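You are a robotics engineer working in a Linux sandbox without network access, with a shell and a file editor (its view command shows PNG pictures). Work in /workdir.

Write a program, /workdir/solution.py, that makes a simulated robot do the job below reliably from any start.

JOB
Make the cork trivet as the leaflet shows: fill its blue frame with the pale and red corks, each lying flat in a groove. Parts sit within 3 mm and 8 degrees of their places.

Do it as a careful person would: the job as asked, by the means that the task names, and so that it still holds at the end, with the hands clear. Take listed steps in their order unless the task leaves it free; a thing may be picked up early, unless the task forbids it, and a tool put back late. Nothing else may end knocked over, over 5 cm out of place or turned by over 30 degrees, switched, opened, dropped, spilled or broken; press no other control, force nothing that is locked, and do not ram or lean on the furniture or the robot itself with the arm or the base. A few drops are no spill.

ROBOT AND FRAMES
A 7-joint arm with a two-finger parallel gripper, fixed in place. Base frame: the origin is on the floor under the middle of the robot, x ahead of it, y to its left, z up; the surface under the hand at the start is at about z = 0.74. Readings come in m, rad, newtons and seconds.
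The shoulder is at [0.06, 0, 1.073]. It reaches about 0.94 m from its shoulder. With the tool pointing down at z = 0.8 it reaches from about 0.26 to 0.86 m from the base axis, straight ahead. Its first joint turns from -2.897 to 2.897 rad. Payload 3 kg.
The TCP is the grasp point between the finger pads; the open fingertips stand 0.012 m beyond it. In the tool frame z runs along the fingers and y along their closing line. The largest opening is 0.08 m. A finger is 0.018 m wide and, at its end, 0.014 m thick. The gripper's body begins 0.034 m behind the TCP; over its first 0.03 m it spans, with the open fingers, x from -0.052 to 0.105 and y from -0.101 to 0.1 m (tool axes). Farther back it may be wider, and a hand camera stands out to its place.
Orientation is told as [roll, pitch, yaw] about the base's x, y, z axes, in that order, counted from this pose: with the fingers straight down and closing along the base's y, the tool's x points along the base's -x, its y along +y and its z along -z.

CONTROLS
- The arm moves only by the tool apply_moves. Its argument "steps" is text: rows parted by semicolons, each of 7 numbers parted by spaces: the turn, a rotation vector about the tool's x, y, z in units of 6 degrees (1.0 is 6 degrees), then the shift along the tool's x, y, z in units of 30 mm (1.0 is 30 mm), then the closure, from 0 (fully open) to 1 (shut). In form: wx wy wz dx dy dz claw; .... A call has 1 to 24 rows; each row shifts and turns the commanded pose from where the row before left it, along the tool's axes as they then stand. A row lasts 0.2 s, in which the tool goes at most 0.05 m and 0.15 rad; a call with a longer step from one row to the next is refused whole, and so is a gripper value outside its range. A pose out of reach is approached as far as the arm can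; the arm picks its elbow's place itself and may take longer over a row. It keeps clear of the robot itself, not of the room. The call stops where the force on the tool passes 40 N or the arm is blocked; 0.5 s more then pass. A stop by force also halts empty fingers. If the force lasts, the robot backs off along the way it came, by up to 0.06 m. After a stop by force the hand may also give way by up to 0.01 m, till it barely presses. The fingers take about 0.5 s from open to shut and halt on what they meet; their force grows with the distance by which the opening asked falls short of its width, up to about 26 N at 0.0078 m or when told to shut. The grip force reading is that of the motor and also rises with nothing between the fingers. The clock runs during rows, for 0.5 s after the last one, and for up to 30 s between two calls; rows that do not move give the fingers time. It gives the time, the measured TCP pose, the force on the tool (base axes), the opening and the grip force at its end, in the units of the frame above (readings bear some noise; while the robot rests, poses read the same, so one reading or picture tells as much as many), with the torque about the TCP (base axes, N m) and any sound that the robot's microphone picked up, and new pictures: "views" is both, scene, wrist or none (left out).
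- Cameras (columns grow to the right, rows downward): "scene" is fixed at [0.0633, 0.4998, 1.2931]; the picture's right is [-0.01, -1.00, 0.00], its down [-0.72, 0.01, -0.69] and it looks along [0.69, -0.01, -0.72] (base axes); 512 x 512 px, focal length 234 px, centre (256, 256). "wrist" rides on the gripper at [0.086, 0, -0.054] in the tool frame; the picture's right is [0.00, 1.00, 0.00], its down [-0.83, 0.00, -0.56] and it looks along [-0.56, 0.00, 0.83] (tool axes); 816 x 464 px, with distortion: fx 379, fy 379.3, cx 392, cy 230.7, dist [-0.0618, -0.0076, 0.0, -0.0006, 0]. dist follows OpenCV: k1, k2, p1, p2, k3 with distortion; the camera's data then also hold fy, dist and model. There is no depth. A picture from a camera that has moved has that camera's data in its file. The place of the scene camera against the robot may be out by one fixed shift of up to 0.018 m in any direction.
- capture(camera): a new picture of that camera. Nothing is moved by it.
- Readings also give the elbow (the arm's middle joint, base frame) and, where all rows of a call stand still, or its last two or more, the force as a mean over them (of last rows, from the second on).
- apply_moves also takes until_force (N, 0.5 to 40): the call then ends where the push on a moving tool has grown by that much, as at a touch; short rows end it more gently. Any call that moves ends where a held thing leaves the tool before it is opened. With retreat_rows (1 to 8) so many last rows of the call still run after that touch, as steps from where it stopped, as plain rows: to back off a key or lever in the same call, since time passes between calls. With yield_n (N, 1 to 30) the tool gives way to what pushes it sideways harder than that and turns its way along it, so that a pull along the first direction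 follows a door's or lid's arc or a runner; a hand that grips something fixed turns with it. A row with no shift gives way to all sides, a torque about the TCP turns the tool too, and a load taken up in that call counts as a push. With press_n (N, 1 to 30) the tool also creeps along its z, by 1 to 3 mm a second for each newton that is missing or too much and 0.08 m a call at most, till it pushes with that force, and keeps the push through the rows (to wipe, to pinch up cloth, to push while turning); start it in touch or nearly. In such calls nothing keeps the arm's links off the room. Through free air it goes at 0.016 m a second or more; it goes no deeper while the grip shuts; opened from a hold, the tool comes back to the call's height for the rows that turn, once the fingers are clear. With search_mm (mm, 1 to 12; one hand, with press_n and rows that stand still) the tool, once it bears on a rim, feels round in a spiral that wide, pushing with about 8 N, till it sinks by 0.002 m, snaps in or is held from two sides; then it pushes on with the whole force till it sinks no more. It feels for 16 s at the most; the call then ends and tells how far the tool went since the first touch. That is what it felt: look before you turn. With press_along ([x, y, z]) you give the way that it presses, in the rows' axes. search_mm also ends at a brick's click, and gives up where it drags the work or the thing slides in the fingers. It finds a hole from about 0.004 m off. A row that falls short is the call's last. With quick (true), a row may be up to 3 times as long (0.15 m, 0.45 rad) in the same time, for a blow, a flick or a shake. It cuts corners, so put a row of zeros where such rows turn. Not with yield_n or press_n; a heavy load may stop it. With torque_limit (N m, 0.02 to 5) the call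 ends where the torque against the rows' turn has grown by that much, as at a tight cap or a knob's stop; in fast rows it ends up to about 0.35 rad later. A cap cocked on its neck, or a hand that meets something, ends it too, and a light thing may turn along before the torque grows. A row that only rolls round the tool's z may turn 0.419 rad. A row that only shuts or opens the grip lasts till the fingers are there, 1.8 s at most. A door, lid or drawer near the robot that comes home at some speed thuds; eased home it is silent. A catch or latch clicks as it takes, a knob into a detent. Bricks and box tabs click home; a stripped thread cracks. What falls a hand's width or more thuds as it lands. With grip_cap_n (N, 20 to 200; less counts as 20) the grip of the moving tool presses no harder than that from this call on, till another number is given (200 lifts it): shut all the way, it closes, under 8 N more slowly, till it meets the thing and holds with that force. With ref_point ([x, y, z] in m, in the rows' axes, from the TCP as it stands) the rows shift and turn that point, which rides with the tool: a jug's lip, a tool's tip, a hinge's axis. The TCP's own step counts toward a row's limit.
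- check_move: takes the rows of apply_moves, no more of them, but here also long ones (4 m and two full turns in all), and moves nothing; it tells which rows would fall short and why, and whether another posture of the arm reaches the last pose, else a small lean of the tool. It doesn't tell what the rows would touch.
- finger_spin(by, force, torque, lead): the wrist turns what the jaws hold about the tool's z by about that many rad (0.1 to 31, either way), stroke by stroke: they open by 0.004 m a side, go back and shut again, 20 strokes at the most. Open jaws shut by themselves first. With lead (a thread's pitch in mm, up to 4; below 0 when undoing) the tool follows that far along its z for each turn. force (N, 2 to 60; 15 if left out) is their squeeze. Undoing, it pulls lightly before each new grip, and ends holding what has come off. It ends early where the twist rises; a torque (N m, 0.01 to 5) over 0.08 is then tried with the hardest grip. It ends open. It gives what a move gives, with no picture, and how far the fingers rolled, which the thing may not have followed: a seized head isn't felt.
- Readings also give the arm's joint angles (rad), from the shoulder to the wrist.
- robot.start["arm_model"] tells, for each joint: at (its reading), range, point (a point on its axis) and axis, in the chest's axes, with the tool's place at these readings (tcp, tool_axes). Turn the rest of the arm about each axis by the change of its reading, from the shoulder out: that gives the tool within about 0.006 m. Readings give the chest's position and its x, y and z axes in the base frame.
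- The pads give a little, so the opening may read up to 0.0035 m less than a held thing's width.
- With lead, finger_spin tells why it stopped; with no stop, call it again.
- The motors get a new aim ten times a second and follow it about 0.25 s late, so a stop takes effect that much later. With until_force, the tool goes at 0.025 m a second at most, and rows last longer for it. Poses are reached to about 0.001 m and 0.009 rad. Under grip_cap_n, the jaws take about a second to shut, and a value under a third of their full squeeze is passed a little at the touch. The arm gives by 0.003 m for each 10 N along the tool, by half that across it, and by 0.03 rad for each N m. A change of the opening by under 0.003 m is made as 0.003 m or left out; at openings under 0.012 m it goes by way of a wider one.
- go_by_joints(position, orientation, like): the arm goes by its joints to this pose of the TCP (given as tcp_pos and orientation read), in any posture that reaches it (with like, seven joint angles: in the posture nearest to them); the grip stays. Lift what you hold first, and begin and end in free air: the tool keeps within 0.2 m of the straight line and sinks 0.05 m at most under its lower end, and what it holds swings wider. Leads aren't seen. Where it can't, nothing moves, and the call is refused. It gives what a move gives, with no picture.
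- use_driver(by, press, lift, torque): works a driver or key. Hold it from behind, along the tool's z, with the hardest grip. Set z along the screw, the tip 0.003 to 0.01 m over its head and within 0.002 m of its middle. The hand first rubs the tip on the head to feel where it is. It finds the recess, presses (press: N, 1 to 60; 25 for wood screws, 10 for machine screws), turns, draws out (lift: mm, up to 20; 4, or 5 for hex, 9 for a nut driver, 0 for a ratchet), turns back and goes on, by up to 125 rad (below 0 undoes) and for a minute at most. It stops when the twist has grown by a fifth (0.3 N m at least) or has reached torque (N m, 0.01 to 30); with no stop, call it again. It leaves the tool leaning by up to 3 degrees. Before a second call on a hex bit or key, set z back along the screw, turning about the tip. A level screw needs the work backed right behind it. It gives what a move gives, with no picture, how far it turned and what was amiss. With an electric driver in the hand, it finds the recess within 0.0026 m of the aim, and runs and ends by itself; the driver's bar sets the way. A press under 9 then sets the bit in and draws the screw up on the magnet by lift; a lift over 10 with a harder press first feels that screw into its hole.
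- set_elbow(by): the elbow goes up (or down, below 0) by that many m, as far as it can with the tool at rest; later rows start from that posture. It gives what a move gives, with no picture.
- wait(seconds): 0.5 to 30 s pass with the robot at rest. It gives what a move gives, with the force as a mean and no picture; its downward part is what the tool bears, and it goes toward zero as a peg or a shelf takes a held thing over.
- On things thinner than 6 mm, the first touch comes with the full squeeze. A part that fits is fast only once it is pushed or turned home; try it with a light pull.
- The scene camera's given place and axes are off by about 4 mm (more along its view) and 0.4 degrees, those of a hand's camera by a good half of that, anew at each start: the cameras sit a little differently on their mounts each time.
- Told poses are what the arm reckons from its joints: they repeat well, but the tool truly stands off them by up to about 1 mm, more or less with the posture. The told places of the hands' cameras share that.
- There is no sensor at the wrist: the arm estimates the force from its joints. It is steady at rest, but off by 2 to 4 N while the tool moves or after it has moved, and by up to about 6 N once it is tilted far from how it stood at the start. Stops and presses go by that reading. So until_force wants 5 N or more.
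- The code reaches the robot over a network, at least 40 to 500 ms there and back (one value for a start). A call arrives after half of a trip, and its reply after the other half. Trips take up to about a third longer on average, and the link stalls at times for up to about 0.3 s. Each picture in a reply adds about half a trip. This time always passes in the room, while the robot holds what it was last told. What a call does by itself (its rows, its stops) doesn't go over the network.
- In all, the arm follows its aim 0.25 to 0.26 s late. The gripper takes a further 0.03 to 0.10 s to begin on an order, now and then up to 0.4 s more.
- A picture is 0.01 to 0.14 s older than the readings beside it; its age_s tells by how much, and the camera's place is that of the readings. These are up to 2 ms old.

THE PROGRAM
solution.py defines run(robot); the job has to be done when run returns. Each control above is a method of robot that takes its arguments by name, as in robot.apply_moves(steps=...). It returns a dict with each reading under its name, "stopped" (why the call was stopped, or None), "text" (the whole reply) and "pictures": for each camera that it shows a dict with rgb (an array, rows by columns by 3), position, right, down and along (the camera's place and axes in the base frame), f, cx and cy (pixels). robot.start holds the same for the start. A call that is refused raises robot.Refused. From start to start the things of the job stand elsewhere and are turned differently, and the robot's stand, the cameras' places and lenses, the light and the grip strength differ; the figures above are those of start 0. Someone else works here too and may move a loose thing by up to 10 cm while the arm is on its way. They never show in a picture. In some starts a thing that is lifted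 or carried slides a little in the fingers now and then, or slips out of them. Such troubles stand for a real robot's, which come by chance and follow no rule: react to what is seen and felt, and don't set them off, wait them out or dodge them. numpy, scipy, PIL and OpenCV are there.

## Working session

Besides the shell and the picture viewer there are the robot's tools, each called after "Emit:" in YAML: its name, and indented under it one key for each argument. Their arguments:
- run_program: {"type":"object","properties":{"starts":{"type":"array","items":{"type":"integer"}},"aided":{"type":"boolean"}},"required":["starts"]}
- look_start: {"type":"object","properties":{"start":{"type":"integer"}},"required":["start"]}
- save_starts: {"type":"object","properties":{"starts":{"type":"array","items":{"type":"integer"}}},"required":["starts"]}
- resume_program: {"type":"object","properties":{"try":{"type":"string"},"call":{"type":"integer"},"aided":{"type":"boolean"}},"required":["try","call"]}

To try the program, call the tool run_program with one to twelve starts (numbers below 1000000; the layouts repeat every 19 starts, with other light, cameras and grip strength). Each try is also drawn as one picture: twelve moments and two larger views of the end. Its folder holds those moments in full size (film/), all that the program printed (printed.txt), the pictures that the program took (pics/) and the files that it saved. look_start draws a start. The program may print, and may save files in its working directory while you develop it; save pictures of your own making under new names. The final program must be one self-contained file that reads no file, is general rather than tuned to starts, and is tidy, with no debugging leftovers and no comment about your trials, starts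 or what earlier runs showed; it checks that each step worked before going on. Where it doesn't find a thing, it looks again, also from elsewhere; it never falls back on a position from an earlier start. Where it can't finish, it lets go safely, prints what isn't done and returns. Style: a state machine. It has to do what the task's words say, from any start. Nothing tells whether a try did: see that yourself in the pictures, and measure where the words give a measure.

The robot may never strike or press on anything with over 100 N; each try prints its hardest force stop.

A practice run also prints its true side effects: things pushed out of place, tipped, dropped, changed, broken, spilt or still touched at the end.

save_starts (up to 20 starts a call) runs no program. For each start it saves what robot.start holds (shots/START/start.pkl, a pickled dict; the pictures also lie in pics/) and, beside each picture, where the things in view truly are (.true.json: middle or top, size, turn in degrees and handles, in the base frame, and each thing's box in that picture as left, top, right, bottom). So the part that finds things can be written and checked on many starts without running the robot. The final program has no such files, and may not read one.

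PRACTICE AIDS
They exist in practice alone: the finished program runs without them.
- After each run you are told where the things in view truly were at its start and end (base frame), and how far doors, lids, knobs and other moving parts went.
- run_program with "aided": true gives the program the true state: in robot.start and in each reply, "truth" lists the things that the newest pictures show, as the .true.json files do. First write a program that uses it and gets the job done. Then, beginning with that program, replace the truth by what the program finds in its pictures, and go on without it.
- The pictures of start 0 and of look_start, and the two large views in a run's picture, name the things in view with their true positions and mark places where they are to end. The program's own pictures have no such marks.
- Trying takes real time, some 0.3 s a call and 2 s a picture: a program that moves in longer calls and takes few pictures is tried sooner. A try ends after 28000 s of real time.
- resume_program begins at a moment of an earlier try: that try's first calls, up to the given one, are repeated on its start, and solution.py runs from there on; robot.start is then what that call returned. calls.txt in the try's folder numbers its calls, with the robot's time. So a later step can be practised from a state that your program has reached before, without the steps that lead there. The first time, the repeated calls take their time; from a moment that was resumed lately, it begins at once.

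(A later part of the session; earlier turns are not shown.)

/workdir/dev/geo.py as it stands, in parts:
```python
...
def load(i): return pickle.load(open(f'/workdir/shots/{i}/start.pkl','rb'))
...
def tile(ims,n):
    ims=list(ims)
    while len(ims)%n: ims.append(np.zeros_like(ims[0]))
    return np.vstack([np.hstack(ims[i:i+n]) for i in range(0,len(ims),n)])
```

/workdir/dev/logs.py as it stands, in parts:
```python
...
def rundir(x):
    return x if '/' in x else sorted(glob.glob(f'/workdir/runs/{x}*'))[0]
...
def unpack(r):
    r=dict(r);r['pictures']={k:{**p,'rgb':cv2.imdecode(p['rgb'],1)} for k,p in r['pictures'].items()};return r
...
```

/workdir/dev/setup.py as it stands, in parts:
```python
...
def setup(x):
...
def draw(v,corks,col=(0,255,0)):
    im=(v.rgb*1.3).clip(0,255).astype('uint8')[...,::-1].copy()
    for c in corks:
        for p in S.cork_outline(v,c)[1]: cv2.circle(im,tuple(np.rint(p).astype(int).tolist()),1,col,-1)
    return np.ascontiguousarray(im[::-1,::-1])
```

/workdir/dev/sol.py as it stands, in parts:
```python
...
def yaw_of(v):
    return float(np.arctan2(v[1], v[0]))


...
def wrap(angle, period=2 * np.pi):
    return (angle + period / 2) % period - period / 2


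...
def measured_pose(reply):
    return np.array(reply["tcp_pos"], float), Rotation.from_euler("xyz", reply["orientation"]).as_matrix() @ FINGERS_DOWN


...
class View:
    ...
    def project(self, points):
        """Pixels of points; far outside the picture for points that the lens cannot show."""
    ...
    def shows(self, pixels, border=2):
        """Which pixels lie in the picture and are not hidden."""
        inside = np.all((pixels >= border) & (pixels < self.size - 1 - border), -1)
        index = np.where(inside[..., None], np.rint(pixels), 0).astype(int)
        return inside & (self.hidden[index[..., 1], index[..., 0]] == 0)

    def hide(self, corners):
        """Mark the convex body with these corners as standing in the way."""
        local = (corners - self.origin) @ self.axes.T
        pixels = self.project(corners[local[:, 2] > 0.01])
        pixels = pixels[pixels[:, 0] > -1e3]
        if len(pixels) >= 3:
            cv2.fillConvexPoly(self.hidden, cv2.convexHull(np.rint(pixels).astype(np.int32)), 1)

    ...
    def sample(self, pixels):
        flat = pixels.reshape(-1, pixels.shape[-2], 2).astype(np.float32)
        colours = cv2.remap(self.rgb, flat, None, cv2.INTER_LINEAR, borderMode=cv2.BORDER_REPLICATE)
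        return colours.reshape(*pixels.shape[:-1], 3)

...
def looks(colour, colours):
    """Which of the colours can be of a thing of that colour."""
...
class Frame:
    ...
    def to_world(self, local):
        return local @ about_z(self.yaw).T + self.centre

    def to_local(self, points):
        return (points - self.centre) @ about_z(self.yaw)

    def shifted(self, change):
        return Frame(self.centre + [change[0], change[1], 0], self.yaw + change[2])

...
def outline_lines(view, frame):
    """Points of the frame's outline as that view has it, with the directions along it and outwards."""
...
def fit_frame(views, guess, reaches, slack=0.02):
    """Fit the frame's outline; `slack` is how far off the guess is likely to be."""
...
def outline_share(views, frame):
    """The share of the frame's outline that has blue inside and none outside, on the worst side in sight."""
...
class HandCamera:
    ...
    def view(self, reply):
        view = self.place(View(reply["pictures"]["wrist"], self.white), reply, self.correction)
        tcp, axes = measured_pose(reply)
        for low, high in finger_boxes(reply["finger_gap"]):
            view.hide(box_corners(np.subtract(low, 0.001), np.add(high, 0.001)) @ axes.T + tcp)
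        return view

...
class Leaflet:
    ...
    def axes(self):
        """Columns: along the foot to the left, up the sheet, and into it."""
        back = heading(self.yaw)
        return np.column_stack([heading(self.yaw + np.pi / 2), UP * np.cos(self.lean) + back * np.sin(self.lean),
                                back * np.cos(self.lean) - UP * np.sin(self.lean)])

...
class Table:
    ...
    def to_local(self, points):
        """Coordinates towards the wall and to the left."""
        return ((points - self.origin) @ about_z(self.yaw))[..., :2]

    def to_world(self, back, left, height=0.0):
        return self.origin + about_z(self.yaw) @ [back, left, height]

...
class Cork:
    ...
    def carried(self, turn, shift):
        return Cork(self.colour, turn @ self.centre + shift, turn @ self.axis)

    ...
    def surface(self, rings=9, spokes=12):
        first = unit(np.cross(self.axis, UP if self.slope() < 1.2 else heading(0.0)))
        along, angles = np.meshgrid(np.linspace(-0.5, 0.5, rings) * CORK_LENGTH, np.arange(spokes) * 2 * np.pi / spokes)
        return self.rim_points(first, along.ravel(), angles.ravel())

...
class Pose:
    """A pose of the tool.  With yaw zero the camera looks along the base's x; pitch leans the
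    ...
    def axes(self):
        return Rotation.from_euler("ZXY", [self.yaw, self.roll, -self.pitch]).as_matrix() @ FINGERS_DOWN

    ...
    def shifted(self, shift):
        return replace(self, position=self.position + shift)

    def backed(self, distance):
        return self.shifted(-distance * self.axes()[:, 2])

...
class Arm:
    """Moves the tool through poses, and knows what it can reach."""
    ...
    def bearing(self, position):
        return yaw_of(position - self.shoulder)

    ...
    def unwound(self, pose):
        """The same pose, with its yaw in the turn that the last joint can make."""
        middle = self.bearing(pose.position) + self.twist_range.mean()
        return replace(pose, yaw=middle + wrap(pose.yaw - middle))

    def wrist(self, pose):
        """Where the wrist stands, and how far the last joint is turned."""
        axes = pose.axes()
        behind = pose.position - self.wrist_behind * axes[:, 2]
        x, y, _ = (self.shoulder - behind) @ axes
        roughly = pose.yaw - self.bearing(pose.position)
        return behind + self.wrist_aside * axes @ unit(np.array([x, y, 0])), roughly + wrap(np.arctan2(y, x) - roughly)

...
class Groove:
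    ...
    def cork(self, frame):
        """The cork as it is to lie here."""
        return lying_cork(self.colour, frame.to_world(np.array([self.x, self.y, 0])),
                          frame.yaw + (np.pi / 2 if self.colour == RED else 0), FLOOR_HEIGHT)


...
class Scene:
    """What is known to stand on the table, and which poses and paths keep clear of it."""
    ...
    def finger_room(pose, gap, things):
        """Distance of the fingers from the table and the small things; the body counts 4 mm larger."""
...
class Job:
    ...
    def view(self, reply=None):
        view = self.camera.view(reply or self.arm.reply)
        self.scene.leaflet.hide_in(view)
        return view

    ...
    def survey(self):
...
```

```bash
cd /workdir && cat src/80_job.py dev/wrap.py dev/faults1.py dev/setup.py dev/logs.py dev/deploy.sh dev/build.sh; ls runs; nproc
```

```text
# ------------------------------------------------------------------------------------ the job

class Stuck(Exception):
    """The job cannot go on."""


class Interrupted(Exception):
    """A move was stopped, or a cork left the fingers."""


class Job:
    """The state machine.  Each state is a method that returns the next state."""

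    def __init__(self, robot):
        self.robot = robot
        self.arm = Arm(robot)
        self.camera = HandCamera(robot.start)
        self.scene = None
        self.visits = Counter()
        self.frame = self.leaflet = None
        self.shots = []
        self.groove = self.grip = self.held = self.lay_pose = None
        self.set_aside = []

    def run(self):
        state = self.find_frame
        try:
            while state is not None:
                self.visits[state.__name__] += 1
                if self.visits[state.__name__] > 12:
                    raise Stuck(f"no progress in state {state.__name__}")
                try:
                    state = state()
                except Interrupted as trouble:
                    print("interrupted", trouble)
                    state = self.recover
        except (Stuck, self.robot.Refused) as trouble:
            print("Stopped:", trouble)

    # Looking

    def viewpoint(self, target, yaw, height, back):
        """The pose that puts the camera `height` over the table and `back` short of the target."""
        pose = self.arm.unwound(Pose(target, yaw).placing(self.camera.offset, at_height(target, height) - back * heading(yaw)))
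        for _ in range(30):
            if self.arm.reaches(pose.shifted(0.02 * heading(self.arm.bearing(pose.position)))):
                break
            pose = pose.shifted(-0.01 * heading(self.arm.bearing(pose.position)))
        return pose

    def shot_from(self, pose):
        """A picture from a pose high over the table."""
        if not self.arm.move([pose], look=True):
            self.arm.look()
        return self.arm.reply

    def travel(self, goal, via=(), look=True):
        path = self.scene.route(self.arm.pose(), goal, via) or self.scene.route(self.arm.pose(), goal)
        if path is None:
            raise Stuck("no free path")
        self.go(path, look=look, step=0.025 if self.holding() else 0.04)

    def go(self, path, **options):
        if not self.arm.move(path, **options):
            raise Interrupted(self.arm.reply["stopped"])

    def holding(self):
        return self.arm.opening == 0 and self.arm.gap() > 0.012

    def view(self, reply=None):
        view = self.camera.view(reply or self.arm.reply)
        self.scene.leaflet.hide_in(view)
        return view

    def note_corks(self, reply=None):
        """Take over what a picture shows of the corks on the table."""
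        scene, view = self.scene, self.view(reply)
        view.hide(scene.frame.to_world(box_corners([-FRAME_HALF, -FRAME_HALF, 0], [FRAME_HALF, FRAME_HALF, FRAME_HEIGHT])))
        for cork in scene.seated():
            view.hide(cork.surface(2, 12))
        masks = {colour: colour_mask(view, colour) for colour in (PALE, RED)}
        for cork in scene.loose[:]:
            share = cover_share(view, cork, masks[cork.colour])
            if share is not None and np.linalg.norm(cork.centre - view.origin) < 0.5:
                if share < 0.35:
                    scene.loose.remove(cork)
                elif share < 0.85:
                    cork.trust = 0.0
        for cork in find_corks(view, lambda p: (scene.table.inside(p) > 0) & (scene.frame.distance(p) > 0)):
            rivals = [other for other in scene.loose if cork.overlaps(other)]
            if all(cork.trust > 0.75 * other.trust for other in rivals):
                scene.loose = [other for other in scene.loose if other not in rivals] + [cork]

    # States

    def find_frame(self):
        start = self.arm.pose()
        high = replace(start, position=at_height(start.position, 0.32), roll=0.0, pitch=0.0)
        pictures = list(self.robot.start["pictures"].values())
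        spots = sorted((spot for picture in pictures for spot in spot_frames(View(picture), start.position, 0.7)), key=lambda s: s[0])
        self.arm.opening = FULL_OPENING
        self.arm.move([high])
        centre = spots[0][1].centre
        yaw = self.arm.bearing(centre)
        self.shots = [self.shot_from(self.viewpoint(centre, yaw, 0.36, 0.17))]
        frame = spot_frames(self.camera.view(self.shots[0]), centre, 0.3)[0][1]
        self.camera.balance(self.shots[0], frame)
        self.frame = fit_frame([self.camera.view(self.shots[0])], frame, (14, 5))
        return self.find_leaflet

    def find_leaflet(self):
        yaw = self.arm.bearing(self.frame.centre)
        for left, height in ((-0.08, 0.31), (0.08, 0.33), (0.0, 0.42), (-0.14, 0.38)):
            target = self.frame.centre + left * heading(yaw + np.pi / 2)
            self.shots.append(self.shot_from(self.viewpoint(target, yaw, height, 0.16)))
            self.leaflet = find_leaflet([self.camera.view(shot) for shot in self.shots], self.frame)
            if self.leaflet is not None:
                return self.measure
        return self.find_frame

    def measure(self):
        centre, yaw = self.frame.centre, self.leaflet.yaw
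        aside = 0.27 * heading(yaw + np.pi / 2)
        right, first, middle, second, left = (self.shot_from(self.viewpoint(*place)) for place in (
            (centre - aside, yaw, 0.35, 0.17), (centre, yaw - 1.2, 0.24, 0.11), (centre, yaw, 0.20, 0.11),
            (centre, yaw + 1.2, 0.24, 0.11), (centre + aside, yaw, 0.35, 0.17)))
        frame, error = self.camera.calibrate([*self.shots[:2], first, middle, second], self.frame)
        print("calibration", error)
        if error > 0.8:
            return self.find_frame
        leaflet = find_leaflet([self.camera.view(shot) for shot in (*self.shots[:2], right, middle, left)], frame) or self.leaflet
        views = [self.camera.view(shot) for shot in (*self.shots[:2], right, first, middle, second, left)]
        for view in views:
            leaflet.hide_in(view)
        table = find_table(views, frame, leaflet)
        if table is None:
            return self.find_frame
        if heading(frame.yaw + np.pi / 2) @ heading(table.yaw) < 0:
            frame = frame.shifted([0, 0, np.pi])
        self.scene = Scene(self.arm, frame, leaflet, table)
        for shot in (self.shots[0], right, left):
            self.note_corks(shot)
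        print("corks", Counter(cork.colour for cork in self.scene.loose))
        return self.choose

    def best_grip(self, corks, direct):
        """The best grip on one of the corks; if `direct`, one with which it can go into the groove."""
        scene, best = self.scene, None
        target = self.groove.cork(scene.frame)
        for cork in corks:
            for grip in scene.free_grips(cork, scene.square_grips(cork)):
                grip.cost += np.linalg.norm(cork.centre - target.centre)
                if best is not None and grip.cost >= best.cost:
                    break
                if not direct or scene.ways_to_lay(grip.held(), target):
                    best = grip
                    break
        if best is None and not direct:
            best = next((grip for cork in corks for grip in scene.free_grips(cork, scene.skew_grips(cork))), None)
        return best

    def choose(self):
        scene = self.scene
        self.groove = next((groove for groove in scene.grooves if not groove.filled), None)
        if self.groove is None:
            return self.inspect
        corks = [cork for cork in scene.loose if cork.colour == self.groove.colour]
        if not corks:
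            if self.visits["survey"] > 1:
                print("no cork")
                self.groove.filled = True
                return self.choose
            return self.survey
        self.grip, self.direct = self.best_grip(corks, True), True
        if self.grip is None:
            self.grip, self.direct = self.best_grip(corks, False), False
        if self.grip is None:
            print("no grip")
            self.groove.filled = True
            return self.choose
        return self.approach

    def approach(self):
        planned, hover = self.grip, self.grip.pose.backed(HOVER)
        self.arm.opening = min(planned.opening, FULL_OPENING)
        self.travel(hover)
        self.note_corks()
        corks = [cork for cork in self.scene.loose if cork.colour == planned.cork.colour and cork.overlaps(planned.cork)]
        if not corks:
            return self.choose
        cork = min(corks, key=lambda cork: np.linalg.norm(cork.centre - planned.cork.centre))
        options = self.scene.skew_grips(cork) if planned.kind == SKEW else self.scene.square_grips(cork)
        options = (grip for grip in options if grip.kind == planned.kind and abs(grip.pose.angles() - planned.pose.angles()).max() < 0.25)
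        grips = self.scene.free_grips(cork, options)
        if not grips:
            return self.choose
        self.grip = grips[0]
        print("grip", self.grip.kind, cork.colour, cork.centre.round(4), np.degrees(self.grip.pose.angles()).round(), "moved", (1000 * (cork.centre - planned.cork.centre)).round(1), round(cork.trust, 1))
        return self.approach if np.linalg.norm(cork.centre - planned.cork.centre) > 0.012 else self.grasp

    def grasp(self):
        grip, arm = self.grip, self.arm
        arm.opening = min(grip.opening, FULL_OPENING)
        arm.move([grip.pose.backed(HOVER - 0.015)])
        self.go([grip.pose], feel=True)
        arm.set_opening(0.0)
        print("gap", arm.gap())
        self.width = arm.gap()
        if arm.gap() < 0.015:
            raise Interrupted("missed")
        self.scene.loose.remove(grip.cork)
        self.held = grip.held()
        lifted = grip.pose.backed(0.012)
        lifted = lifted.shifted(UP * (TABLE_Z + CARRY_HEIGHT - (lifted.position + lifted.axes() @ self.held.centre)[2]))
        self.go([grip.pose.backed(0.012), lifted], step=0.015)
        return self.carry if self.direct else self.put_aside

    def put_aside(self):
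        scene, arm, held = self.scene, self.arm, self.held
        now = arm.pose()
        for spot in scene.free_spots(held.colour, now.position):
            for turn in np.radians([0, 30, -30, 60, -60, 90, -90]):
                pose = arm.unwound(replace(now, yaw=now.yaw + turn).placing(held.centre, spot.centre))
                above = pose.shifted(UP * (CARRY_HEIGHT - CORK_RADIUS))
                if scene.allows(pose, 0.015) and scene.allows(pose.backed(HOVER), 0.015) and scene.route(now, above):
                    self.travel(above, look=False)
                    arm.move([pose.shifted(UP * 0.001)], feel=True)
                    arm.set_opening(self.width + 0.012)
                    arm.move([pose.backed(HOVER)], look=True)
                    self.note_corks()
                    return self.choose
        raise Stuck("no spot")

    def carry(self):
        scene = self.scene
        target = self.groove.cork(scene.frame)
        ways = scene.ways_to_lay(self.held, target)
        if not ways:
            return self.put_aside
        self.lay_pose = ways[0]
        start, goal = self.arm.pose(), self.lay_pose.shifted(UP * (CARRY_HEIGHT - target.height()))
        line = np.linspace(start.position, goal.position, 60)
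        entry = line[max(np.argmax(scene.frame.distance(line) < 0.035) - 1, 0)]
        self.travel(goal, via=[replace(goal, position=entry)])
        return self.aim

    def aim(self):
        scene, arm = self.scene, self.arm
        view = self.view()
        tcp, axes = measured_pose(arm.reply)
        cork = self.held.carried(axes, tcp)
        fitted, agrees, in_sight = fit_cork(view, cork, [0.0015 * axes[:, 0], 0.0004 * axes[:, 2]], [0.01 * axes[:, 1]], (10, 6, 3, 2))
        view.hide(fitted.surface(2, 24))
        frame, share = fit_frame(view, scene.frame, (8, 4, 2), slack=0.002)
        print("aim", (1000 * (fitted.centre - cork.centre) @ axes).round(1), round(agrees, 2), round(in_sight, 2), "frame",
              (1000 * (frame.centre - scene.frame.centre)).round(1), round(np.degrees(frame.yaw - scene.frame.yaw), 2), round(share, 2))
        self.held = fitted.carried(axes.T, -axes.T @ tcp)
        ways = scene.ways_to_lay(self.held, self.groove.cork(scene.frame))
        self.lay_pose = min(ways, key=lambda pose: abs(pose.angles() - self.lay_pose.angles()).sum())
        return self.lay

    def lay(self):
        scene, arm = self.scene, self.arm
        width = GRIP_WIDTH[self.grip.kind]
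        release = scene.lowest_release(self.lay_pose, width)
        above = replace(release, position=at_height(release.position, arm.pose().position[2] - TABLE_Z - 0.004))
        arrived = arm.move([above, release], feel=True)
        print("lay", self.groove.step, arrived, arm.reply["stopped"], round(1000 * (release.position - self.lay_pose.position)[2], 1), (1000 * (measured_pose(arm.reply)[0] - release.position)).round(1))
        if not self.holding():
            raise Interrupted("lost")
        arm.set_opening(width + RELEASE_PLAY)
        arm.move([release.shifted(UP * 0.04)], look=True)
        return self.check

    def check(self):
        self.groove.filled = True
        self.visits.clear()
        return self.choose

    def recover(self):
        if self.holding():
            return self.put_aside
        self.arm.move([self.arm.pose().backed(0.04)])
        return self.survey

    def survey(self):
        self.arm.opening = FULL_OPENING
        centre, yaw = self.scene.frame.centre, self.scene.table.yaw
        aside = 0.27 * heading(yaw + np.pi / 2)
        for place in ((centre - aside, yaw, 0.33, 0.17), (centre, yaw - 1.2, 0.20, 0.13), (centre, yaw, 0.20, 0.13),
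                      (centre, yaw + 1.2, 0.20, 0.13), (centre + aside, yaw, 0.33, 0.17)):
            self.travel(self.viewpoint(*place))
            self.note_corks()
        print("corks", Counter(cork.colour for cork in self.scene.loose))
        return self.choose

    def inspect(self):
        self.arm.opening = FULL_OPENING
        for turn in (-1.2, 0.0, 1.2):
            self.travel(self.viewpoint(self.scene.frame.centre, self.scene.table.yaw + turn, 0.20, 0.13))
        return None


def run(robot):
    Job(robot).run()


# ---- DEV LOGGING (not part of the final program)
_real_run = run


def run(robot):
    import pickle, traceback, builtins, time
    log = []

    def pack(r):
        r = dict(r)
        r["pictures"] = {k: {**p, "rgb": cv2.imencode(".png", p["rgb"], [cv2.IMWRITE_PNG_COMPRESSION, 1])[1]} for k, p in r.get("pictures", {}).items()}
        return r

    class Proxy:
        Refused = robot.Refused
        start = robot.start

        def __getattr__(self, name):
            def call(**kw):
                r = getattr(robot, name)(**kw)
                log.append((name, kw, pack(r)))
                return r
            return call
    log.append(("start", {}, pack(robot.start)))
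    lines = []
    global print
    print = lambda *a: lines.append(f"[{len(log) - 1}] " + " ".join(str(x) for x in a))
    try:
        _real_run(Proxy())
    except Exception:
        lines.append(traceback.format_exc())
    pickle.dump(log, open("log.pkl", "wb"))
    open("trace.txt", "w").write("\n".join(lines) + "\n")
    builtins.print(lines[-1][-300:] if lines else "", "| calls", len(log) - 1, "cpu", round(time.process_time()))


# ---- DEV: deliberate faults, for pictures of them
class Faulty(Job):
    n = 0

    def lay(self):
        scene, arm = self.scene, self.arm
        rng = np.random.default_rng(int(self.robot.start["tcp_pos"][0] * 1e4) + self.n)
        stop = {1: 12, 3: 7, 7: 13, 16: 10}[min((1, 3, 7, 16), key=lambda k: abs({1: .43 + .22, 3: .36 + .32, 7: .22 + .40, 16: .51 + .09}[k] - sum(self.robot.start["tcp_pos"][:2])))]
        self.fault = False
        axis = self.groove.cork(scene.frame).axis
        if self.n >= stop:
            self.fault = True
            k = self.n - stop
            spot = scene.frame.to_world(np.array([[0.0, 0.0, 0], [-0.06, 0.02, 0], [0.075, -0.03, 0], [0.0, -0.085, 0]][k % 4]) + rng.uniform(-.012, .012, 3) * [1, 1, 0])
            pose = arm.pose()
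            goal = pose.placing(self.held.centre, at_height(spot, 0.056))
            goal = replace(goal, yaw=goal.yaw + rng.uniform(-.3, .3))
            arm.move([pose.shifted(UP * 0.025), goal.shifted(UP * 0.02), goal])
            arm.set_opening(0.07)
            arm.move([goal.shifted(UP * 0.04)], look=True)
            print("FAULT drop")
            self.last = k == 3
            return self.check
        self.last = False
        if self.n in (1, 3, 5, 7, 9, 11):
            self.fault = True
            shift = rng.choice([-1, 1]) * rng.uniform(0.003, 0.007)
            self.lay_pose = self.lay_pose.shifted(axis * shift)
            print("FAULT shift", self.n, round(shift * 1000, 1))
        return super().lay()

    def check(self):
        if self.fault:
            self.inspect()
        self.n += 1
        return None if self.last else super().check()


def run(robot):
    Faulty(robot).run()
"""Rebuild camera/scene of a logged run (cached)."""
from logs import *
import sol as S, os
class Replay:
    class Refused(Exception): pass
    class End(Exception): pass
    def __init__(self,L,strict=True): self.L=L;self.i=0;self.start=unpack(L[0][2]);self.strict=strict
    def __getattr__(self,name):
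        def call(**kw):
            self.i+=1
            if self.i>=len(self.L): raise Replay.End('end of log')
            if self.strict and self.L[self.i][1]!=kw: raise Replay.End(f'differs at {self.i}')
            return unpack(self.L[self.i][2])
        return call
def setup(x):
    L=loadlog(x);c=rundir(x)+'/setup.pkl'
    if not os.path.exists(c):
        S.print=lambda *a:None
        rb=Replay(L,False);j=S.Job(rb);st=j.find_frame
        while j.scene is None: st=st()
        pickle.dump((j.camera,j.scene.frame,j.scene.leaflet,j.scene.table),open(c,'wb'));del S.print
    cam,f,lf,tb=pickle.load(open(c,'rb'))
    j=S.Job(Replay(L,False));j.camera=cam;j.scene=S.Scene(j.arm,f,lf,tb)
    return L,j
def tcorks(r): return [t for t in r.get('truth',[]) if 'cork' in t['name']]
def draw(v,corks,col=(0,255,0)):
    im=(v.rgb*1.3).clip(0,255).astype('uint8')[...,::-1].copy()
    for c in corks:
        for p in S.cork_outline(v,c)[1]: cv2.circle(im,tuple(np.rint(p).astype(int).tolist()),1,col,-1)
    return np.ascontiguousarray(im[::-1,::-1])
import sys; sys.path.insert(0,'/workdir/dev')
from geo import *
import glob
def rundir(x):
    return x if '/' in x else sorted(glob.glob(f'/workdir/runs/{x}*'))[0]
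def loadlog(x): return pickle.load(open(rundir(x)+'/log.pkl','rb'))
def unpack(r):
    r=dict(r);r['pictures']={k:{**p,'rgb':cv2.imdecode(p['rgb'],1)} for k,p in r['pictures'].items()};return r
def pic(L,i,flip=True):
    im=unpack(L[i][2])['pictures']['wrist']['rgb'][...,::-1]
    im=np.ascontiguousarray(im[::-1,::-1] if flip else im)
    cv2.putText(im,str(i),(5,25),0,.8,(0,255,255),2);return im
def show(x,idx,n=2,scale=1,out='/workdir/my/a.png'):
    L=loadlog(x);im=tile([pic(L,i) for i in idx],n)
    cv2.imwrite(out,cv2.resize(im,None,fx=scale,fy=scale,interpolation=cv2.INTER_AREA))
def calls(x,a=0,b=None):
    L=loadlog(x)
    for i,(n,kw,r) in list(enumerate(L))[a:b]:
        print(i,r['time_s'],len(kw.get('steps','').split(';')),'F' if 'until_force' in kw else '','P' if r['pictures'] else '',np.round(r['tcp_pos'],4).tolist(),np.round(r['orientation'],2).tolist(),'gap',r['finger_gap'],r['grasp_force'],r['ft_force'],r['stopped'] or '',[l for l in r['text'].split('\n') if 'sound' in l or 'heard' in l] or '')
if __name__=='__main__':
    if sys.argv[1]=='show': show(sys.argv[2],eval(sys.argv[3]),*map(eval,sys.argv[4:]))
    if sys.argv[1]=='calls': calls(sys.argv[2],*map(int,sys.argv[3:]))
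#!/bin/bash
cd /workdir && dev/build.sh && cat dev/sol.py dev/wrap.py > solution.py && python3 -c "import ast;ast.parse(open('solution.py').read())" && wc -l solution.py
#!/bin/bash
cd /workdir && cat src/[0-9]*.py > dev/sol.py
002_start0
003_start0
003_start3
003_start5
004_start0
006_start0
006_start1
006_start2
006_start3
006_start4
006_start5
006_start6
006_start7
006_start8
006_start9
007_start4
008_start4
008_start5
008_start8
009_start1
009_start3
009_start7
2
```

```bash
cd /workdir && cat dev/t_x.py dev/t_plan.py dev/t_side.py dev/t_seat.py dev/t_block.py dev/t_aim.py; cat runs/008_start4/trace.txt | head -40
```

```text
import sys,glob,time,itertools; sys.path.insert(0,'/workdir/dev')
from geo import *
import sol as S
D=pickle.load(open('/workdir/dev/survey.pkl','rb'));C=pickle.load(open('/workdir/dev/corks.pkl','rb'))
class Rb: pass
m=load(0)['arm_model'];print({k:(np.round(v,3).tolist() if not isinstance(v,str) and k!='names' else v) for k,v in m.items() if k in('at','range','point','axis','tcp')})
S.BODY_BOXES[1]=((-0.032,-0.06,-0.160),(0.032,0.06,-0.064));S.BODY_BOXES[0]=((-0.022,-0.102,-0.1),(0.022,0.102,-0.034))
for st,loc in ((0,(.02,-.32)),(6,(.008,-.291)),(9,(.012,-.304))):
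    cam,f,lf,tb=D[st];rb=Rb();rb.start=load(st);arm=S.Arm(rb)
    arm.stretch+=.008;arm.twist_range+=np.radians([-8,8])
    sc=S.Scene(arm,f,lf,tb)
    c=min(C[st],key=lambda c:np.linalg.norm(tb.to_local(c.centre)-tb.to_local(lf.foot)-loc))
    sc.loose=[c];pts=c.surface(25,36)-c.centre
    print(st,c.centre.round(3),'bearing',np.degrees(arm.bearing(c.centre)).round(),'cork yaw',np.degrees(S.yaw_of(c.axis)).round())
    rows=[];none=np.zeros((0,3))
    for yaw,pitch,roll in itertools.product(range(0,360,5),(18,22,25,28,31,-22,-28,-34,-38,-42,-46),range(-20,21,4)):
        p=arm.unwound(S.Pose(c.centre,*np.radians([yaw,roll,pitch])))
        if arm.stretch-np.linalg.norm(arm.wrist(p.backed(.01))[0]-arm.shoulder)<-.01: continue
        L=pts@p.axes();inx=abs(L[:,0])<.009;w=np.ptp(L[inx,1]);op=2*abs(L[abs(L[:,0])<.012,1]).max()+.008
        p0=p.backed(.006);play=sc.finger_room(p0,op,none);b=.006+max(0,.002-play)/abs(p.axes()[2,2]);p=p.backed(b)
        cl=inx&(L[:,2]<.012-b-.001)
        if cl.sum()<10 or np.ptp(L[cl,1])<w-.001: continue
        P=[p.backed(d) for d in (0,.03)]
        reach=min(arm.stretch-np.linalg.norm(arm.wrist(q)[0]-arm.shoulder) for q in P);tw=arm.wrist(p)[1]
        room=min(sc.room(q) for q in P)
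        rows.append((min(reach,room-.008,.1*(tw-arm.twist_range[0]),.1*(arm.twist_range[1]-tw)),np.degrees(S.wrap(p.yaw-arm.bearing(c.centre))),np.degrees(S.wrap(p.yaw-S.yaw_of(c.axis),np.pi)),pitch,roll,reach*1e3,(.012-b)*1e3,room*1e3,tw))
    print(sum(r[0]>0 for r in rows))
    for r in sorted(rows,reverse=True)[:10]: print('   %.4f yaw-b %.0f skew %.0f pitch %.0f roll %.0f reach %.0f depth %.1f room %.0f tw %.2f'%r)
import sys,glob,time; sys.path.insert(0,'/workdir/dev')
from geo import *
import sol as S
D=pickle.load(open('/workdir/dev/survey.pkl','rb'));C=pickle.load(open('/workdir/dev/corks.pkl','rb'))
class Rb: pass
for st in range(10):
    cam,f,lf,tb=D[st];rb=Rb();rb.start=load(st);arm=S.Arm(rb)
    if S.heading(f.yaw+np.pi/2)@S.heading(tb.yaw)<0: f=f.shifted([0,0,np.pi])
    sc=S.Scene(arm,f,lf,tb);sc.loose=[c for c in C[st] if c.slope()<.5][:18]
    t0=time.time();kinds=''
    for g in sc.grooves:
        ok=[]
        for k,held in ((S.BY_ENDS,S.Cork(g.colour,np.array([0,0,.017]),np.array([0,1.,0]))),(S.BY_SIDES,S.Cork(g.colour,np.array([0,0,.009]),np.array([1.,0,0])))):
            if sc.ways_to_lay(held,g.cork(f)): ok.append(k)
        kinds+={():'!',('ends',):'E',('sides',):'S',('ends','sides'):'b'}[tuple(ok)]
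        G=[x for c in sc.loose if c.colour==g.colour for x in sc.free_grips(c,sc.square_grips(c))]
        H=[x for x in G if x.kind in ok]
        if H:
            x=min(H,key=lambda x:x.cost);kinds+=x.kind[0]+(str(int(np.degrees(x.pose.pitch+x.pose.roll))) if abs(x.pose.pitch+x.pose.roll)>.01 else '')+' '
        elif G: x=min(G,key=lambda x:x.cost);kinds+='R '
        elif (G:=[x for c in sc.loose if c.colour==g.colour for x in sc.free_grips(c,sc.skew_grips(c))]):
            x=min(G,key=lambda x:x.cost);kinds+=f'K{np.degrees(S.wrap(x.pose.yaw-S.yaw_of(x.cork.axis),np.pi)):.0f}/{np.degrees(x.pose.pitch):.0f}/{sc.room(x.pose)*1e3:.0f} '
        else:
            x=None;c=[c for c in sc.loose if c.colour==g.colour][0];sc.loose.remove(c)
            kinds+=f'X{(tb.to_local(c.centre)-tb.to_local(lf.foot)).round(3)},{np.degrees(S.wrap(S.yaw_of(c.axis)-tb.yaw+np.pi/2,np.pi)):.0f},r{np.linalg.norm(c.centre[:2]-[.06,0]):.2f} '
        if x: sc.loose.remove(x.cork)
        g.filled=True
    print(st,kinds,round(time.time()-t0,1))
from setup import *
import re,time
np.set_printoptions(suppress=True,linewidth=150)
rng=np.random.default_rng(0);H=[]
for run in ('008_start8','008_start4','008_start5'):
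    L,j=setup(run);sc=j.scene;lines=open(rundir(run)+'/trace.txt').read().split('\n')
    ev=[(int(m.group(1)),m.group(2)) for l in lines if (m:=re.match(r'\[(\d+)\] (aim|grip|lay)',l))]
    k=0;out={'aim':[],'grip':[],'lay':[]};mv=[];sk=[]
    for i,kind in ev:
        if kind=='lay': i+=2;k+=1
        r=unpack(L[i][2]);v=j.view(r);tcp,ax=S.measured_pose(r)
        if kind=='aim':
            side=r['finger_gap']<.03;g=sc.grooves[k]
            c=S.Cork(g.colour,np.array([0,0,.009 if side else .017]),np.array([1.,0,0] if side else [0,1.,0])).carried(ax,tcp)
            t=min(tcorks(r),key=lambda t:np.linalg.norm(c.centre-t['centre']))
            if np.linalg.norm(c.centre-t['centre'])<.01 and abs(ax[2,2])>.999:
                row=[side]
                for sz,sp in ((.0004,.01),(.003,.1)):
                    f,a,ins=S.fit_cork(j.camera.view(r),c,[.003*ax[:,0],sz*ax[:,2]],[sp*ax[:,1]],(10,6,3,2))
                    row+=[*((f.centre-t['centre'])@ax*1e3)[[0,2]],np.degrees(f.slope()),a]
                H.append(row)
            raw=j.view(r);raw.hide(c.surface(2,24));v.hide(c.surface(2,24))
        for x in sc.grooves[:k]: v.hide(x.cork(sc.frame).surface(2,16))
        f=S.fit_frame([v],sc.frame,(8,4,2),.002);out[kind].append(S.outline_share([v],f))
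        if kind=='aim':
            d=S.heading(rng.uniform(0,7))*rng.uniform(.01,.1);g0=sc.frame.shifted([d[0],d[1],rng.normal(0,.1)])
            v=j.view(r);v.hide(c.surface(2,24))
            for x in sc.grooves[:k]: v.hide(x.cork(g0).surface(2,16))
            mv.append(S.outline_share([v],S.fit_frame([v],g0,(8,4,2),.002)))
            if k%3==0:
                f=S.seek_frame([raw],g0);sk.append((np.linalg.norm(f.centre-sc.frame.centre)*1e3,S.outline_share([raw],f)))
    print(run,{k:np.sort(x)[:6].round(2) for k,x in out.items()},'moved',np.sort(mv)[-4:].round(2),'seek',np.round(sk,1).tolist())
H=np.array(H,float)
for s in (0,1): X=H[H[:,0]==s,1:];print(s,len(X),X.mean(0).round(2),X.std(0).round(2),abs(X).max(0).round(1),X[:,[3,7]].min(0))
from setup import *
import copy,re
rows=[];R3=[]
for run in ('009_start1','009_start7','008_start8','008_start4','008_start5'):
    L,j=setup(run);sc=j.scene
    I=[int(m.group(1)) for l in open(rundir(run)+'/trace.txt') if (m:=re.match(r'\[(\d+)\] lay',l))]
    def state(c,r):
        t=min(tcorks(r),key=lambda t:np.linalg.norm(c.centre-t['centre']));e=np.linalg.norm(c.centre-t['centre'])
        return ('FLAT' if '008' in run else '?') if e>.015 else 'FLAT' if t['centre'][2]<.7595 else 'PROP'
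    for k,i in enumerate(I):
        i+=2;r=unpack(L[i][2]);v=j.view(r);g=sc.grooves[k]
        f=S.fit_frame([v.without(x.cork(sc.frame).surface(2,16) for x in sc.grooves[:k+1])],sc.frame,(6,3,2),slack=.001);c=g.cork(f)
        a,b,_=S.fit_seat([v],c,[x.cork(f) for x in sc.grooves[:k]])
        rows.append((state(c,r),a-b,a,b,'S' if r['finger_gap']<.04 else 'E'))
    J=[i for i,x in enumerate(L) if x[2]['pictures'] and i>9 and abs(x[2]['tcp_pos'][2]-.886)<.003]
    for k in range(0,len(J)-2,3):
        V=[j.view(unpack(L[i][2])) for i in J[k:k+3]];n=sum(i<J[k] for i in I);f=S.seek_frame(V,sc.frame)
        for m,g in enumerate(sc.grooves):
            c=g.cork(f);a,b,_=S.fit_seat(V,c,[x.cork(f) for x in sc.grooves[:n] if x is not g])
            R3.append((state(c,L[J[k+1]][2]) if m<n else 'EMPTY',a-b,a,b,f'{run[-1]}/{J[k]}/{m}'))
for R in (rows,R3):
  for st in ('PROP','?','FLAT','EMPTY'):
    X=sorted([r for r in R if r[0]==st],key=lambda r:{'FLAT':r[1],'EMPTY':-max(r[2:4])}.get(st,-r[1]))
    print(st,len(X),' '.join(f'{x[2]:.2f}/{x[3]:.2f}:{x[4]}' for x in X[:10]), 'min flat',min([x[2] for x in X],default=0))
from setup import *
import time
ims=[]
for run in ('009_start1','009_start7','008_start8'):
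    L,j=setup(run);sc=j.scene
    I=[i for i,x in enumerate(L) if x[2]['pictures'] and i>9 and abs(x[2]['tcp_pos'][2]-.886)<.003]
    for k in range(0,len(I)-2,3):
        t0=time.time();V=[j.view(unpack(L[i][2])) for i in I[k:k+3]];T=tcorks(L[I[k+1]][2])
        known=[]
        for g in sc.grooves:
            c=g.cork(sc.frame);t=min(T,key=lambda t:np.linalg.norm(c.centre-t['centre']));d=np.linalg.norm(c.centre-t['centre'])
            top=c.centre+S.UP*.011+np.linspace(-.02,.02,9)[:,None]*c.axis
            sh=np.mean([S.looks(S.BLUE,v.plan(top[None])[0]).mean() for v in V])
            if d<.003 or (d>.015 and sh<.1 and g.colour=='red'): known.append(c)
        B=S.Block(V,sc.frame);out=[];found=[]
        for it in range(6):
            c,s=max((B.further_cork(col,known+found) for col in ('pale','red')),key=lambda x:x[1])
            if s<.02: out.append(f'({s:.2f})');break
            t=min(T,key=lambda t:np.linalg.norm(c.centre-t['centre']))
            out.append(f"{c.colour[0]} s{s:.2f} h{c.height()*1e3:.0f} e{np.linalg.norm(c.centre-t['centre'])*1e3:.1f} sl{np.degrees(c.slope()):.0f}/{abs(90-t['tilt'])};");found.append(c)
        print(run,I[k],len(known),' '.join(out),round(time.time()-t0,1))
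    if '009' in run: ims+=[draw(v,found)[60:464,150:700] for v in V]
cv2.imwrite('/workdir/my/a.png',tile(ims,3))
from setup import *
import copy,re
rows=[]
for run in ('009_start1','009_start7','008_start8','008_start4','008_start5'):
    L,j=setup(run);sc=j.scene
    tf=[t for t in L[0][2]['truth'] if 'frame' in t['name']][0]
    TF=S.Frame(S.at_height(tf['centre'],0),sc.frame.yaw+S.wrap(np.radians(tf['yaw'])-sc.frame.yaw,np.pi/2))
    print(run,'calib frame err',((sc.frame.centre-TF.centre)@S.about_z(sc.table.yaw)*1e3).round(1)[:2],round(np.degrees(sc.frame.yaw-TF.yaw),1))
    I=[int(m.group(1)) for l in open(rundir(run)+'/trace.txt') if (m:=re.match(r'\[(\d+)\] aim',l))]
    for k,i in enumerate(I[:18 if '008' in run else 12]):
        r=unpack(L[i][2]);v=j.view(r);g=sc.grooves[k];tcp,ax=S.measured_pose(r);side=r['finger_gap']<.03
        if abs(ax[2,2])<.999: continue
        c=S.Cork(g.colour,np.array([0,0,.009 if side else .017]),np.array([1.,0,0] if side else [0,1.,0])).carried(ax,tcp)
        f,a,ins=S.fit_cork(j.camera.view(r),c,[.0015*ax[:,0],.0004*ax[:,2]],[.01*ax[:,1]],(10,6,3,2))
        t=min(tcorks(r),key=lambda t:np.linalg.norm(c.centre-t['centre']))
        if np.linalg.norm(c.centre-t['centre'])>.01: continue
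        v.hide(f.surface(2,24))
        for x in sc.grooves[:k]: v.hide(x.cork(sc.frame).surface(2,16))
        fb,sh=S.fit_frame(v,sc.frame,(8,4,2),slack=.002)
        m=S.divider_marks(v,fb,3);e=S.mark_errors(v,fb,m)
        o=S.outline_marks(v,fb,2);M=[np.concatenate(p) for p in zip(o[:3],m)]
        w=1/(1+(np.linalg.norm(M[0][:,:2]-[g.x,g.y],axis=1)/.05)**2)
        fc=fb.shifted(S.least_squares(lambda d:np.r_[S.mark_errors(v,fb.shifted(d),M)*w,d/[.002,.002,.02]],[0,0,0],loss='cauchy',f_scale=.5,x_scale=.001).x)
        E=lambda p:(p@ax*1e3)[:2]*[-1,1]
        gt=g.cork(TF).centre
        rows.append((side,*E(f.centre-t['centre']),*E(c.centre-t['centre']),*E(g.cork(sc.frame).centre-gt),*E(g.cork(fb).centre-gt),*E(g.cork(fc).centre-gt),(f.centre-t['centre'])[2]*1e3,a))
        if side: print('  ',i,np.round(rows[-1][1:],1),round(ins,2))
R=np.array(rows,float);np.set_printoptions(suppress=True,linewidth=150)
print('cols: fit(fwd,y) nominal(fwd,y) calib(fwd,y) outline(fwd,y) both(fwd,y) z agree')
for s in (0,1): X=R[R[:,0]==s,1:];print(s,len(X),X.mean(0).round(2),'\n    ',X.std(0).round(2))
for n,c in (('calib',5),('outline',7),('both',9)):
    d=R[:,c:c+2]-R[:,1:3];print(n,'rel',d[R[:,0]==0].mean(0).round(2),d[R[:,0]==0].std(0).round(2),d[R[:,0]==1].mean(0).round(2),d[R[:,0]==1].std(0).round(2))
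[8] calibration 0.40024721571558197
[8] corks Counter({'pale': 10, 'red': 8})
[9] grip ends pale [0.3789 0.5244 0.751 ] [53.  0.  0.] moved [ 0.1 -0.6  0. ] 6.1
[12] gap 0.0462
[14] aim [ 0.3 -0.   0.1] 0.77 0.46 frame [0.4 0.1 0. ] 0.24 1.02
[15] lay 2 True None 0.8 [-0.1  0.2  0.4]
[18] grip ends pale [0.3272 0.5931 0.751 ] [67.  0.  0.] moved [ 0.3 -0.7  0. ] 5.9
[21] gap 0.0462
[23] aim [2.4 0.  0.2] 0.4 0.52 frame [-0.1 -0.7  0. ] 0.37 1.0
[24] lay 2 False stopped in row 8: the force on the tool changed by as much as was asked; the commanded pose now lies on the row's line, as far along as the tool got 0.8 [-0.7 -0.8  3. ]
[27] grip ends pale [0.5151 0.2104 0.751 ] [43.  0.  0.] moved [ 0.2 -0.5  0. ] 5.9
[30] gap 0.0462
[32] aim [ 0.3 -0.   0.2] 0.81 0.44 frame [-0.1 -0.2  0. ] 0.03 0.85
[33] lay 2 True None 0.8 [-0.4  0.1 -0.8]
[36] grip ends pale [0.6364 0.2149 0.751 ] [60.  0.  0.] moved [-0.5 -0.4  0. ] 6.0
[39] gap 0.0462
[41] aim [ 1.8 -0.   0.2] 0.45 0.46 frame [ 0.  -0.1  0. ] -0.07 0.7
[42] lay 2 True None 0.8 [-0.8 -0.7  0.6]
[45] grip sides red [0.5375 0.2665 0.751 ] [-12.   0.  -0.] moved [ 1.2 -0.3  0. ] 4.9
[48] gap 0.0206
[50] aim [-0.3  0.  -0. ] 0.81 0.33 frame [-0.9  0.   0. ] -0.37 0.57
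[51] lay 3 True None 14.8 [ 0.5  0.2 -0.3]
[54] grip sides red [0.1936 0.513  0.751 ] [147.   0.   0.] moved [-0.4  0.2  0. ] 5.1
[57] gap 0.0206
[59] aim [-0.3 -0.   0. ] 0.88 0.33 frame [0.2 0.2 0. ] 0.08 0.84
[60] lay 3 True None 15.3 [ 0.1  0.1 -0.5]
[63] grip ends pale [0.2644 0.542  0.751 ] [16.  0.  0.] moved [-0.3 -0.8  0. ] 6.0
[66] gap 0.0462
[68] aim [1.9 0.  0.2] 0.53 0.67 frame [-0.2 -0.2  0. ] 0.39 0.72
[69] lay 4 True None 0.8 [-0.4 -0.2  1.1]
[72] grip ends pale [0.5844 0.1566 0.751 ] [67.  0.  0.] moved [-1.4  1.3  0. ] 6.0
[75] gap 0.0462
[77] aim [ 1.5 -0.   0.2] 0.34 0.67 frame [-0.5 -0.4  0. ] 0.07 0.79
[78] lay 4 True None 0.8 [-0.3  0.  -0.3]
[81] grip ends red [0.338  0.4969 0.751 ] [26.  0.  0.] moved [-0.4  0.6  0. ] 5.8
[84] gap 0.0462
[86] aim [-0.2  0.  -0.5] 0.87 0.65 frame [0.2 0.7 0. ] 0.39 0.88
[87] lay 5 True None 7.8 [-0.  -0.2  0.5]
[90] grip ends red [0.3173 0.4518 0.751 ] [41.  0.  0.] moved [ 0.4 -0.3  0. ] 5.7
[93] gap 0.0462
```

View /workdir/shots/6/pics/000_scene.png

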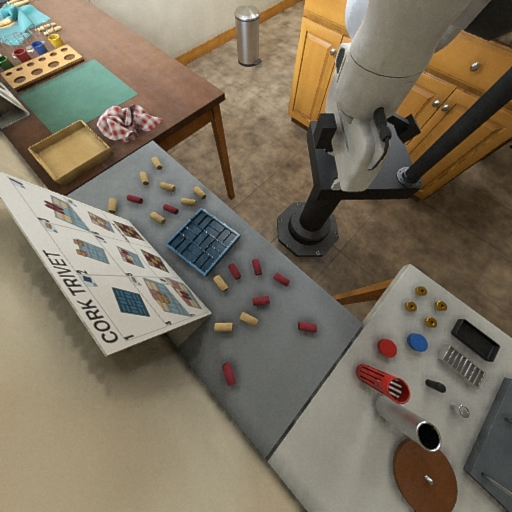

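```bash
cd /workdir && cat > dev/t_far.py <<'EOF'
import sys,glob,time,itertools; sys.path.insert(0,'/workdir/dev')
from geo import *
import sol as S
np.set_printoptions(suppress=True,linewidth=150)
D=pickle.load(open('/workdir/dev/survey.pkl','rb'));C=pickle.load(open('/workdir/dev/corks.pkl','rb'))
class Rb: pass
st,loc=6,(.008,-.291)
cam,f,lf,tb=D[st];rb=Rb();rb.start=load(st);arm=S.Arm(rb)
print('stretch',arm.stretch,'behind',arm.wrist_behind,'aside',arm.wrist_aside,'twist',np.degrees(arm.twist_range),rb.start['arm_model']['range'])
sc=S.Scene(arm,f,lf,tb)
c=min(C[st],key=lambda c:np.linalg.norm(tb.to_local(c.centre)-tb.to_local(lf.foot)-loc))
print(c.centre,'bearing',np.degrees(arm.bearing(c.centre)),'cork yaw',np.degrees(S.yaw_of(c.axis)),'table yaw',np.degrees(tb.yaw),'local',tb.to_local(c.centre),'foot',tb.to_local(lf.foot),'ext',tb.low,tb.high,'lean',np.degrees(lf.lean))
sc.loose=[c];surf=c.surface(25,36);none=np.zeros((0,3))
rng=np.random.default_rng(0)
def ev(x):
    yaw,roll,pitch,ox,oy=x
    p=arm.unwound(S.Pose(c.centre,yaw,roll,pitch));p=p.shifted(p.axes()@[ox,oy,-.006])
    X,Y,Z=((surf-p.position)@p.axes()).T
    if (abs(X)<.009).sum()<30: return -1,None
    op=2*abs(Y[abs(X)<.012]).max()+.008
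    rise=max(0.0025-sc.finger_room(p,op,none),0)/-p.axes()[2,2]
    bt=abs(X)<.009;cv=bt&(Z+rise<.011)
    if op>.08 or cv.sum()<10 or np.ptp(Y[cv])<np.ptp(Y[bt])-.001: return -1,None
    p=p.backed(rise);P=[p,p.backed(.03)]
    reach=min(arm.stretch-np.linalg.norm(arm.wrist(q)[0]-arm.shoulder) for q in P);tw=arm.wrist(p)[1]
    room=min(sc.room(q) for q in P)
    return min(reach,room-.007,.1*(tw-arm.twist_range[0]),.1*(arm.twist_range[1]-tw)),(reach*1e3,room*1e3,np.degrees(tw),op*1e3,rise*1e3,np.degrees(S.wrap(p.yaw-S.yaw_of(c.axis),np.pi)))
R=[]
t0=time.time()
for k in range(12000):
    x=np.array([rng.uniform(0,6.283),rng.uniform(-.4,.4),rng.uniform(-.9,.55),rng.uniform(-.018,.018),rng.uniform(-.008,.008)])
    p=arm.unwound(S.Pose(c.centre,*x[:3])).backed(.008)
    if np.linalg.norm(arm.wrist(p)[0]-arm.shoulder)>arm.stretch+.02: continue
    s,info=ev(x)
    if info: R.append((s,x,info))
R.sort(key=lambda r:-r[0]);print(len(R),time.time()-t0)
for s,x,info in R[:12]:
    for it in range(250):
        y=x+rng.normal(size=5)*[.05,.03,.03,.002,.002];y[3]=np.clip(y[3],-.018,.018);y[4]=np.clip(y[4],-.008,.008);y[2]=np.clip(y[2],-.9,.55)
        s2,i2=ev(y)
        if s2>s: s,x,info=s2,y,i2
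    print(round(s*1e3,1),np.degrees(x[:3]).round(),(x[3:]*1e3).round(),'reach room tw op rise skew',np.round(info,1))
EOF
python3 dev/t_far.py
cat > dev/t_mv.py <<'EOF'
from setup import *
import re
ims=[]
for run in ('008_start8','008_start4','008_start5'):
    L,j=setup(run);sc=j.scene;lines=open(rundir(run)+'/trace.txt').read().split('\n')
    ev=[(int(m.group(1)),m.group(2)) for l in lines if (m:=re.match(r'\[(\d+)\] (aim)',l))]
    for k,(i,kind) in enumerate(ev):
        r=unpack(L[i][2]);v=j.view(r);tcp,ax=S.measured_pose(r)
        side=r['finger_gap']<.03;g=sc.grooves[k]
        c=S.Cork(g.colour,np.array([0,0,.009 if side else .017]),np.array([1.,0,0] if side else [0,1.,0])).carried(ax,tcp)
        v.hide(c.surface(2,24))
        for x in sc.grooves[:k]: v.hide(x.cork(sc.frame).surface(2,16))
        f=S.fit_frame([v],sc.frame,(8,4,2),.002);s=S.outline_share([v],f)
        if s<.3 and len(ims)<4:
            im=draw(v,[])[::-1,::-1].copy()
            local,_,across=S.outline_lines(v,f)
            for d in (-.0027,.004):
                P=v.project(f.to_world(local+d*across));ok=v.shows(P);b=S.looks(S.BLUE,v.sample(P[None])[0])
                for p,o,bb in zip(P,ok,b):
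                    if o: cv2.circle(im,tuple(np.rint(p).astype(int).tolist()),2,(0,255,0) if bb==(d<0) else (0,0,255),-1)
            ims.append(im[::-1,::-1].copy());print(run,i,s)
cv2.imwrite('/workdir/my/a.png',tile(ims,2))
EOF
cd dev && python3 t_mv.py
```

```text
stretch 0.713263357764583 behind 0.20698405 aside 0.08797531230237261 twist [-109.9998963   200.00010676] [[-2.86234, 2.86234], [-1.72788, 1.72788], [-2.86234, 2.86234], [0.10472, 3.03687], [-2.86234, 2.86234], [-0.57596, 3.12414], [-3.64774, 2.07694]]
[0.88185168 0.2790857  0.751     ] bearing 18.75029059523424 cork yaw 98.84456344946688 table yaw 44.63460131955335 local [ 0.13342797 -0.31759238] foot [ 0.12507794 -0.02690953] ext [-0.144 -0.484] [0.252 0.512] lean 15.007495308132498
376 1.6908669471740723
-4.1 [209.  -1. -44.] [-3. -3.] reach room tw op rise skew [ 26.    2.9 202.1  66.1   8.1 -69.6]
-4.5 [44. -5. 30.] [-14.  -8.] reach room tw op rise skew [ -4.5   2.9  33.2  75.1   6.8 -55.3]
5.2 [332.  19.  24.] [-17.  -7.] reach room tw op rise skew [  6.8  12.2 -53.4  43.8   9.1  53.2]
1.6 [51. -9. 27.] [-8.  5.] reach room tw op rise skew [  1.6  10.2  39.7  59.2   6.5 -47.5]
3.8 [ 51. -12.  27.] [-7.  1.] reach room tw op rise skew [  3.8  11.4  38.8  55.4   7.8 -47.9]
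0.3 [42. -6. 27.] [ 1. -8.] reach room tw op rise skew [  1.5   7.3  29.4  75.4   7.9 -57.2]
-4.0 [210.  -2. -39.] [-4. -8.] reach room tw op rise skew [ 22.8   3.  201.6  75.2   7.5 -68.4]
-5.8 [207. -11. -39.] [13.  8.] reach room tw op rise skew [  7.7   1.2 201.4  75.4   7.1 -71.7]
-5.7 [210.  -9. -38.] [ 6. -6.] reach room tw op rise skew [ 13.2   1.3 202.8  72.5   6.7 -69. ]
-9.4 [350.  11.  20.] [-8. -7.] reach room tw op rise skew [ -7.2  -2.4 -30.2  74.7   8.8  71.2]
-6.2 [212.  14. -50.] [12.  7.] reach room tw op rise skew [ 20.8   0.8 203.   74.6   8.3 -67.3]
-3.7 [212.   3. -38.] [-3.  8.] reach room tw op rise skew [ 19.4   3.3 201.9  75.9   7.7 -67. ]
008_start8 50 0.0
008_start8 60 0.09090909090909091
008_start4 59 0.0
008_start5 168 0.0
```

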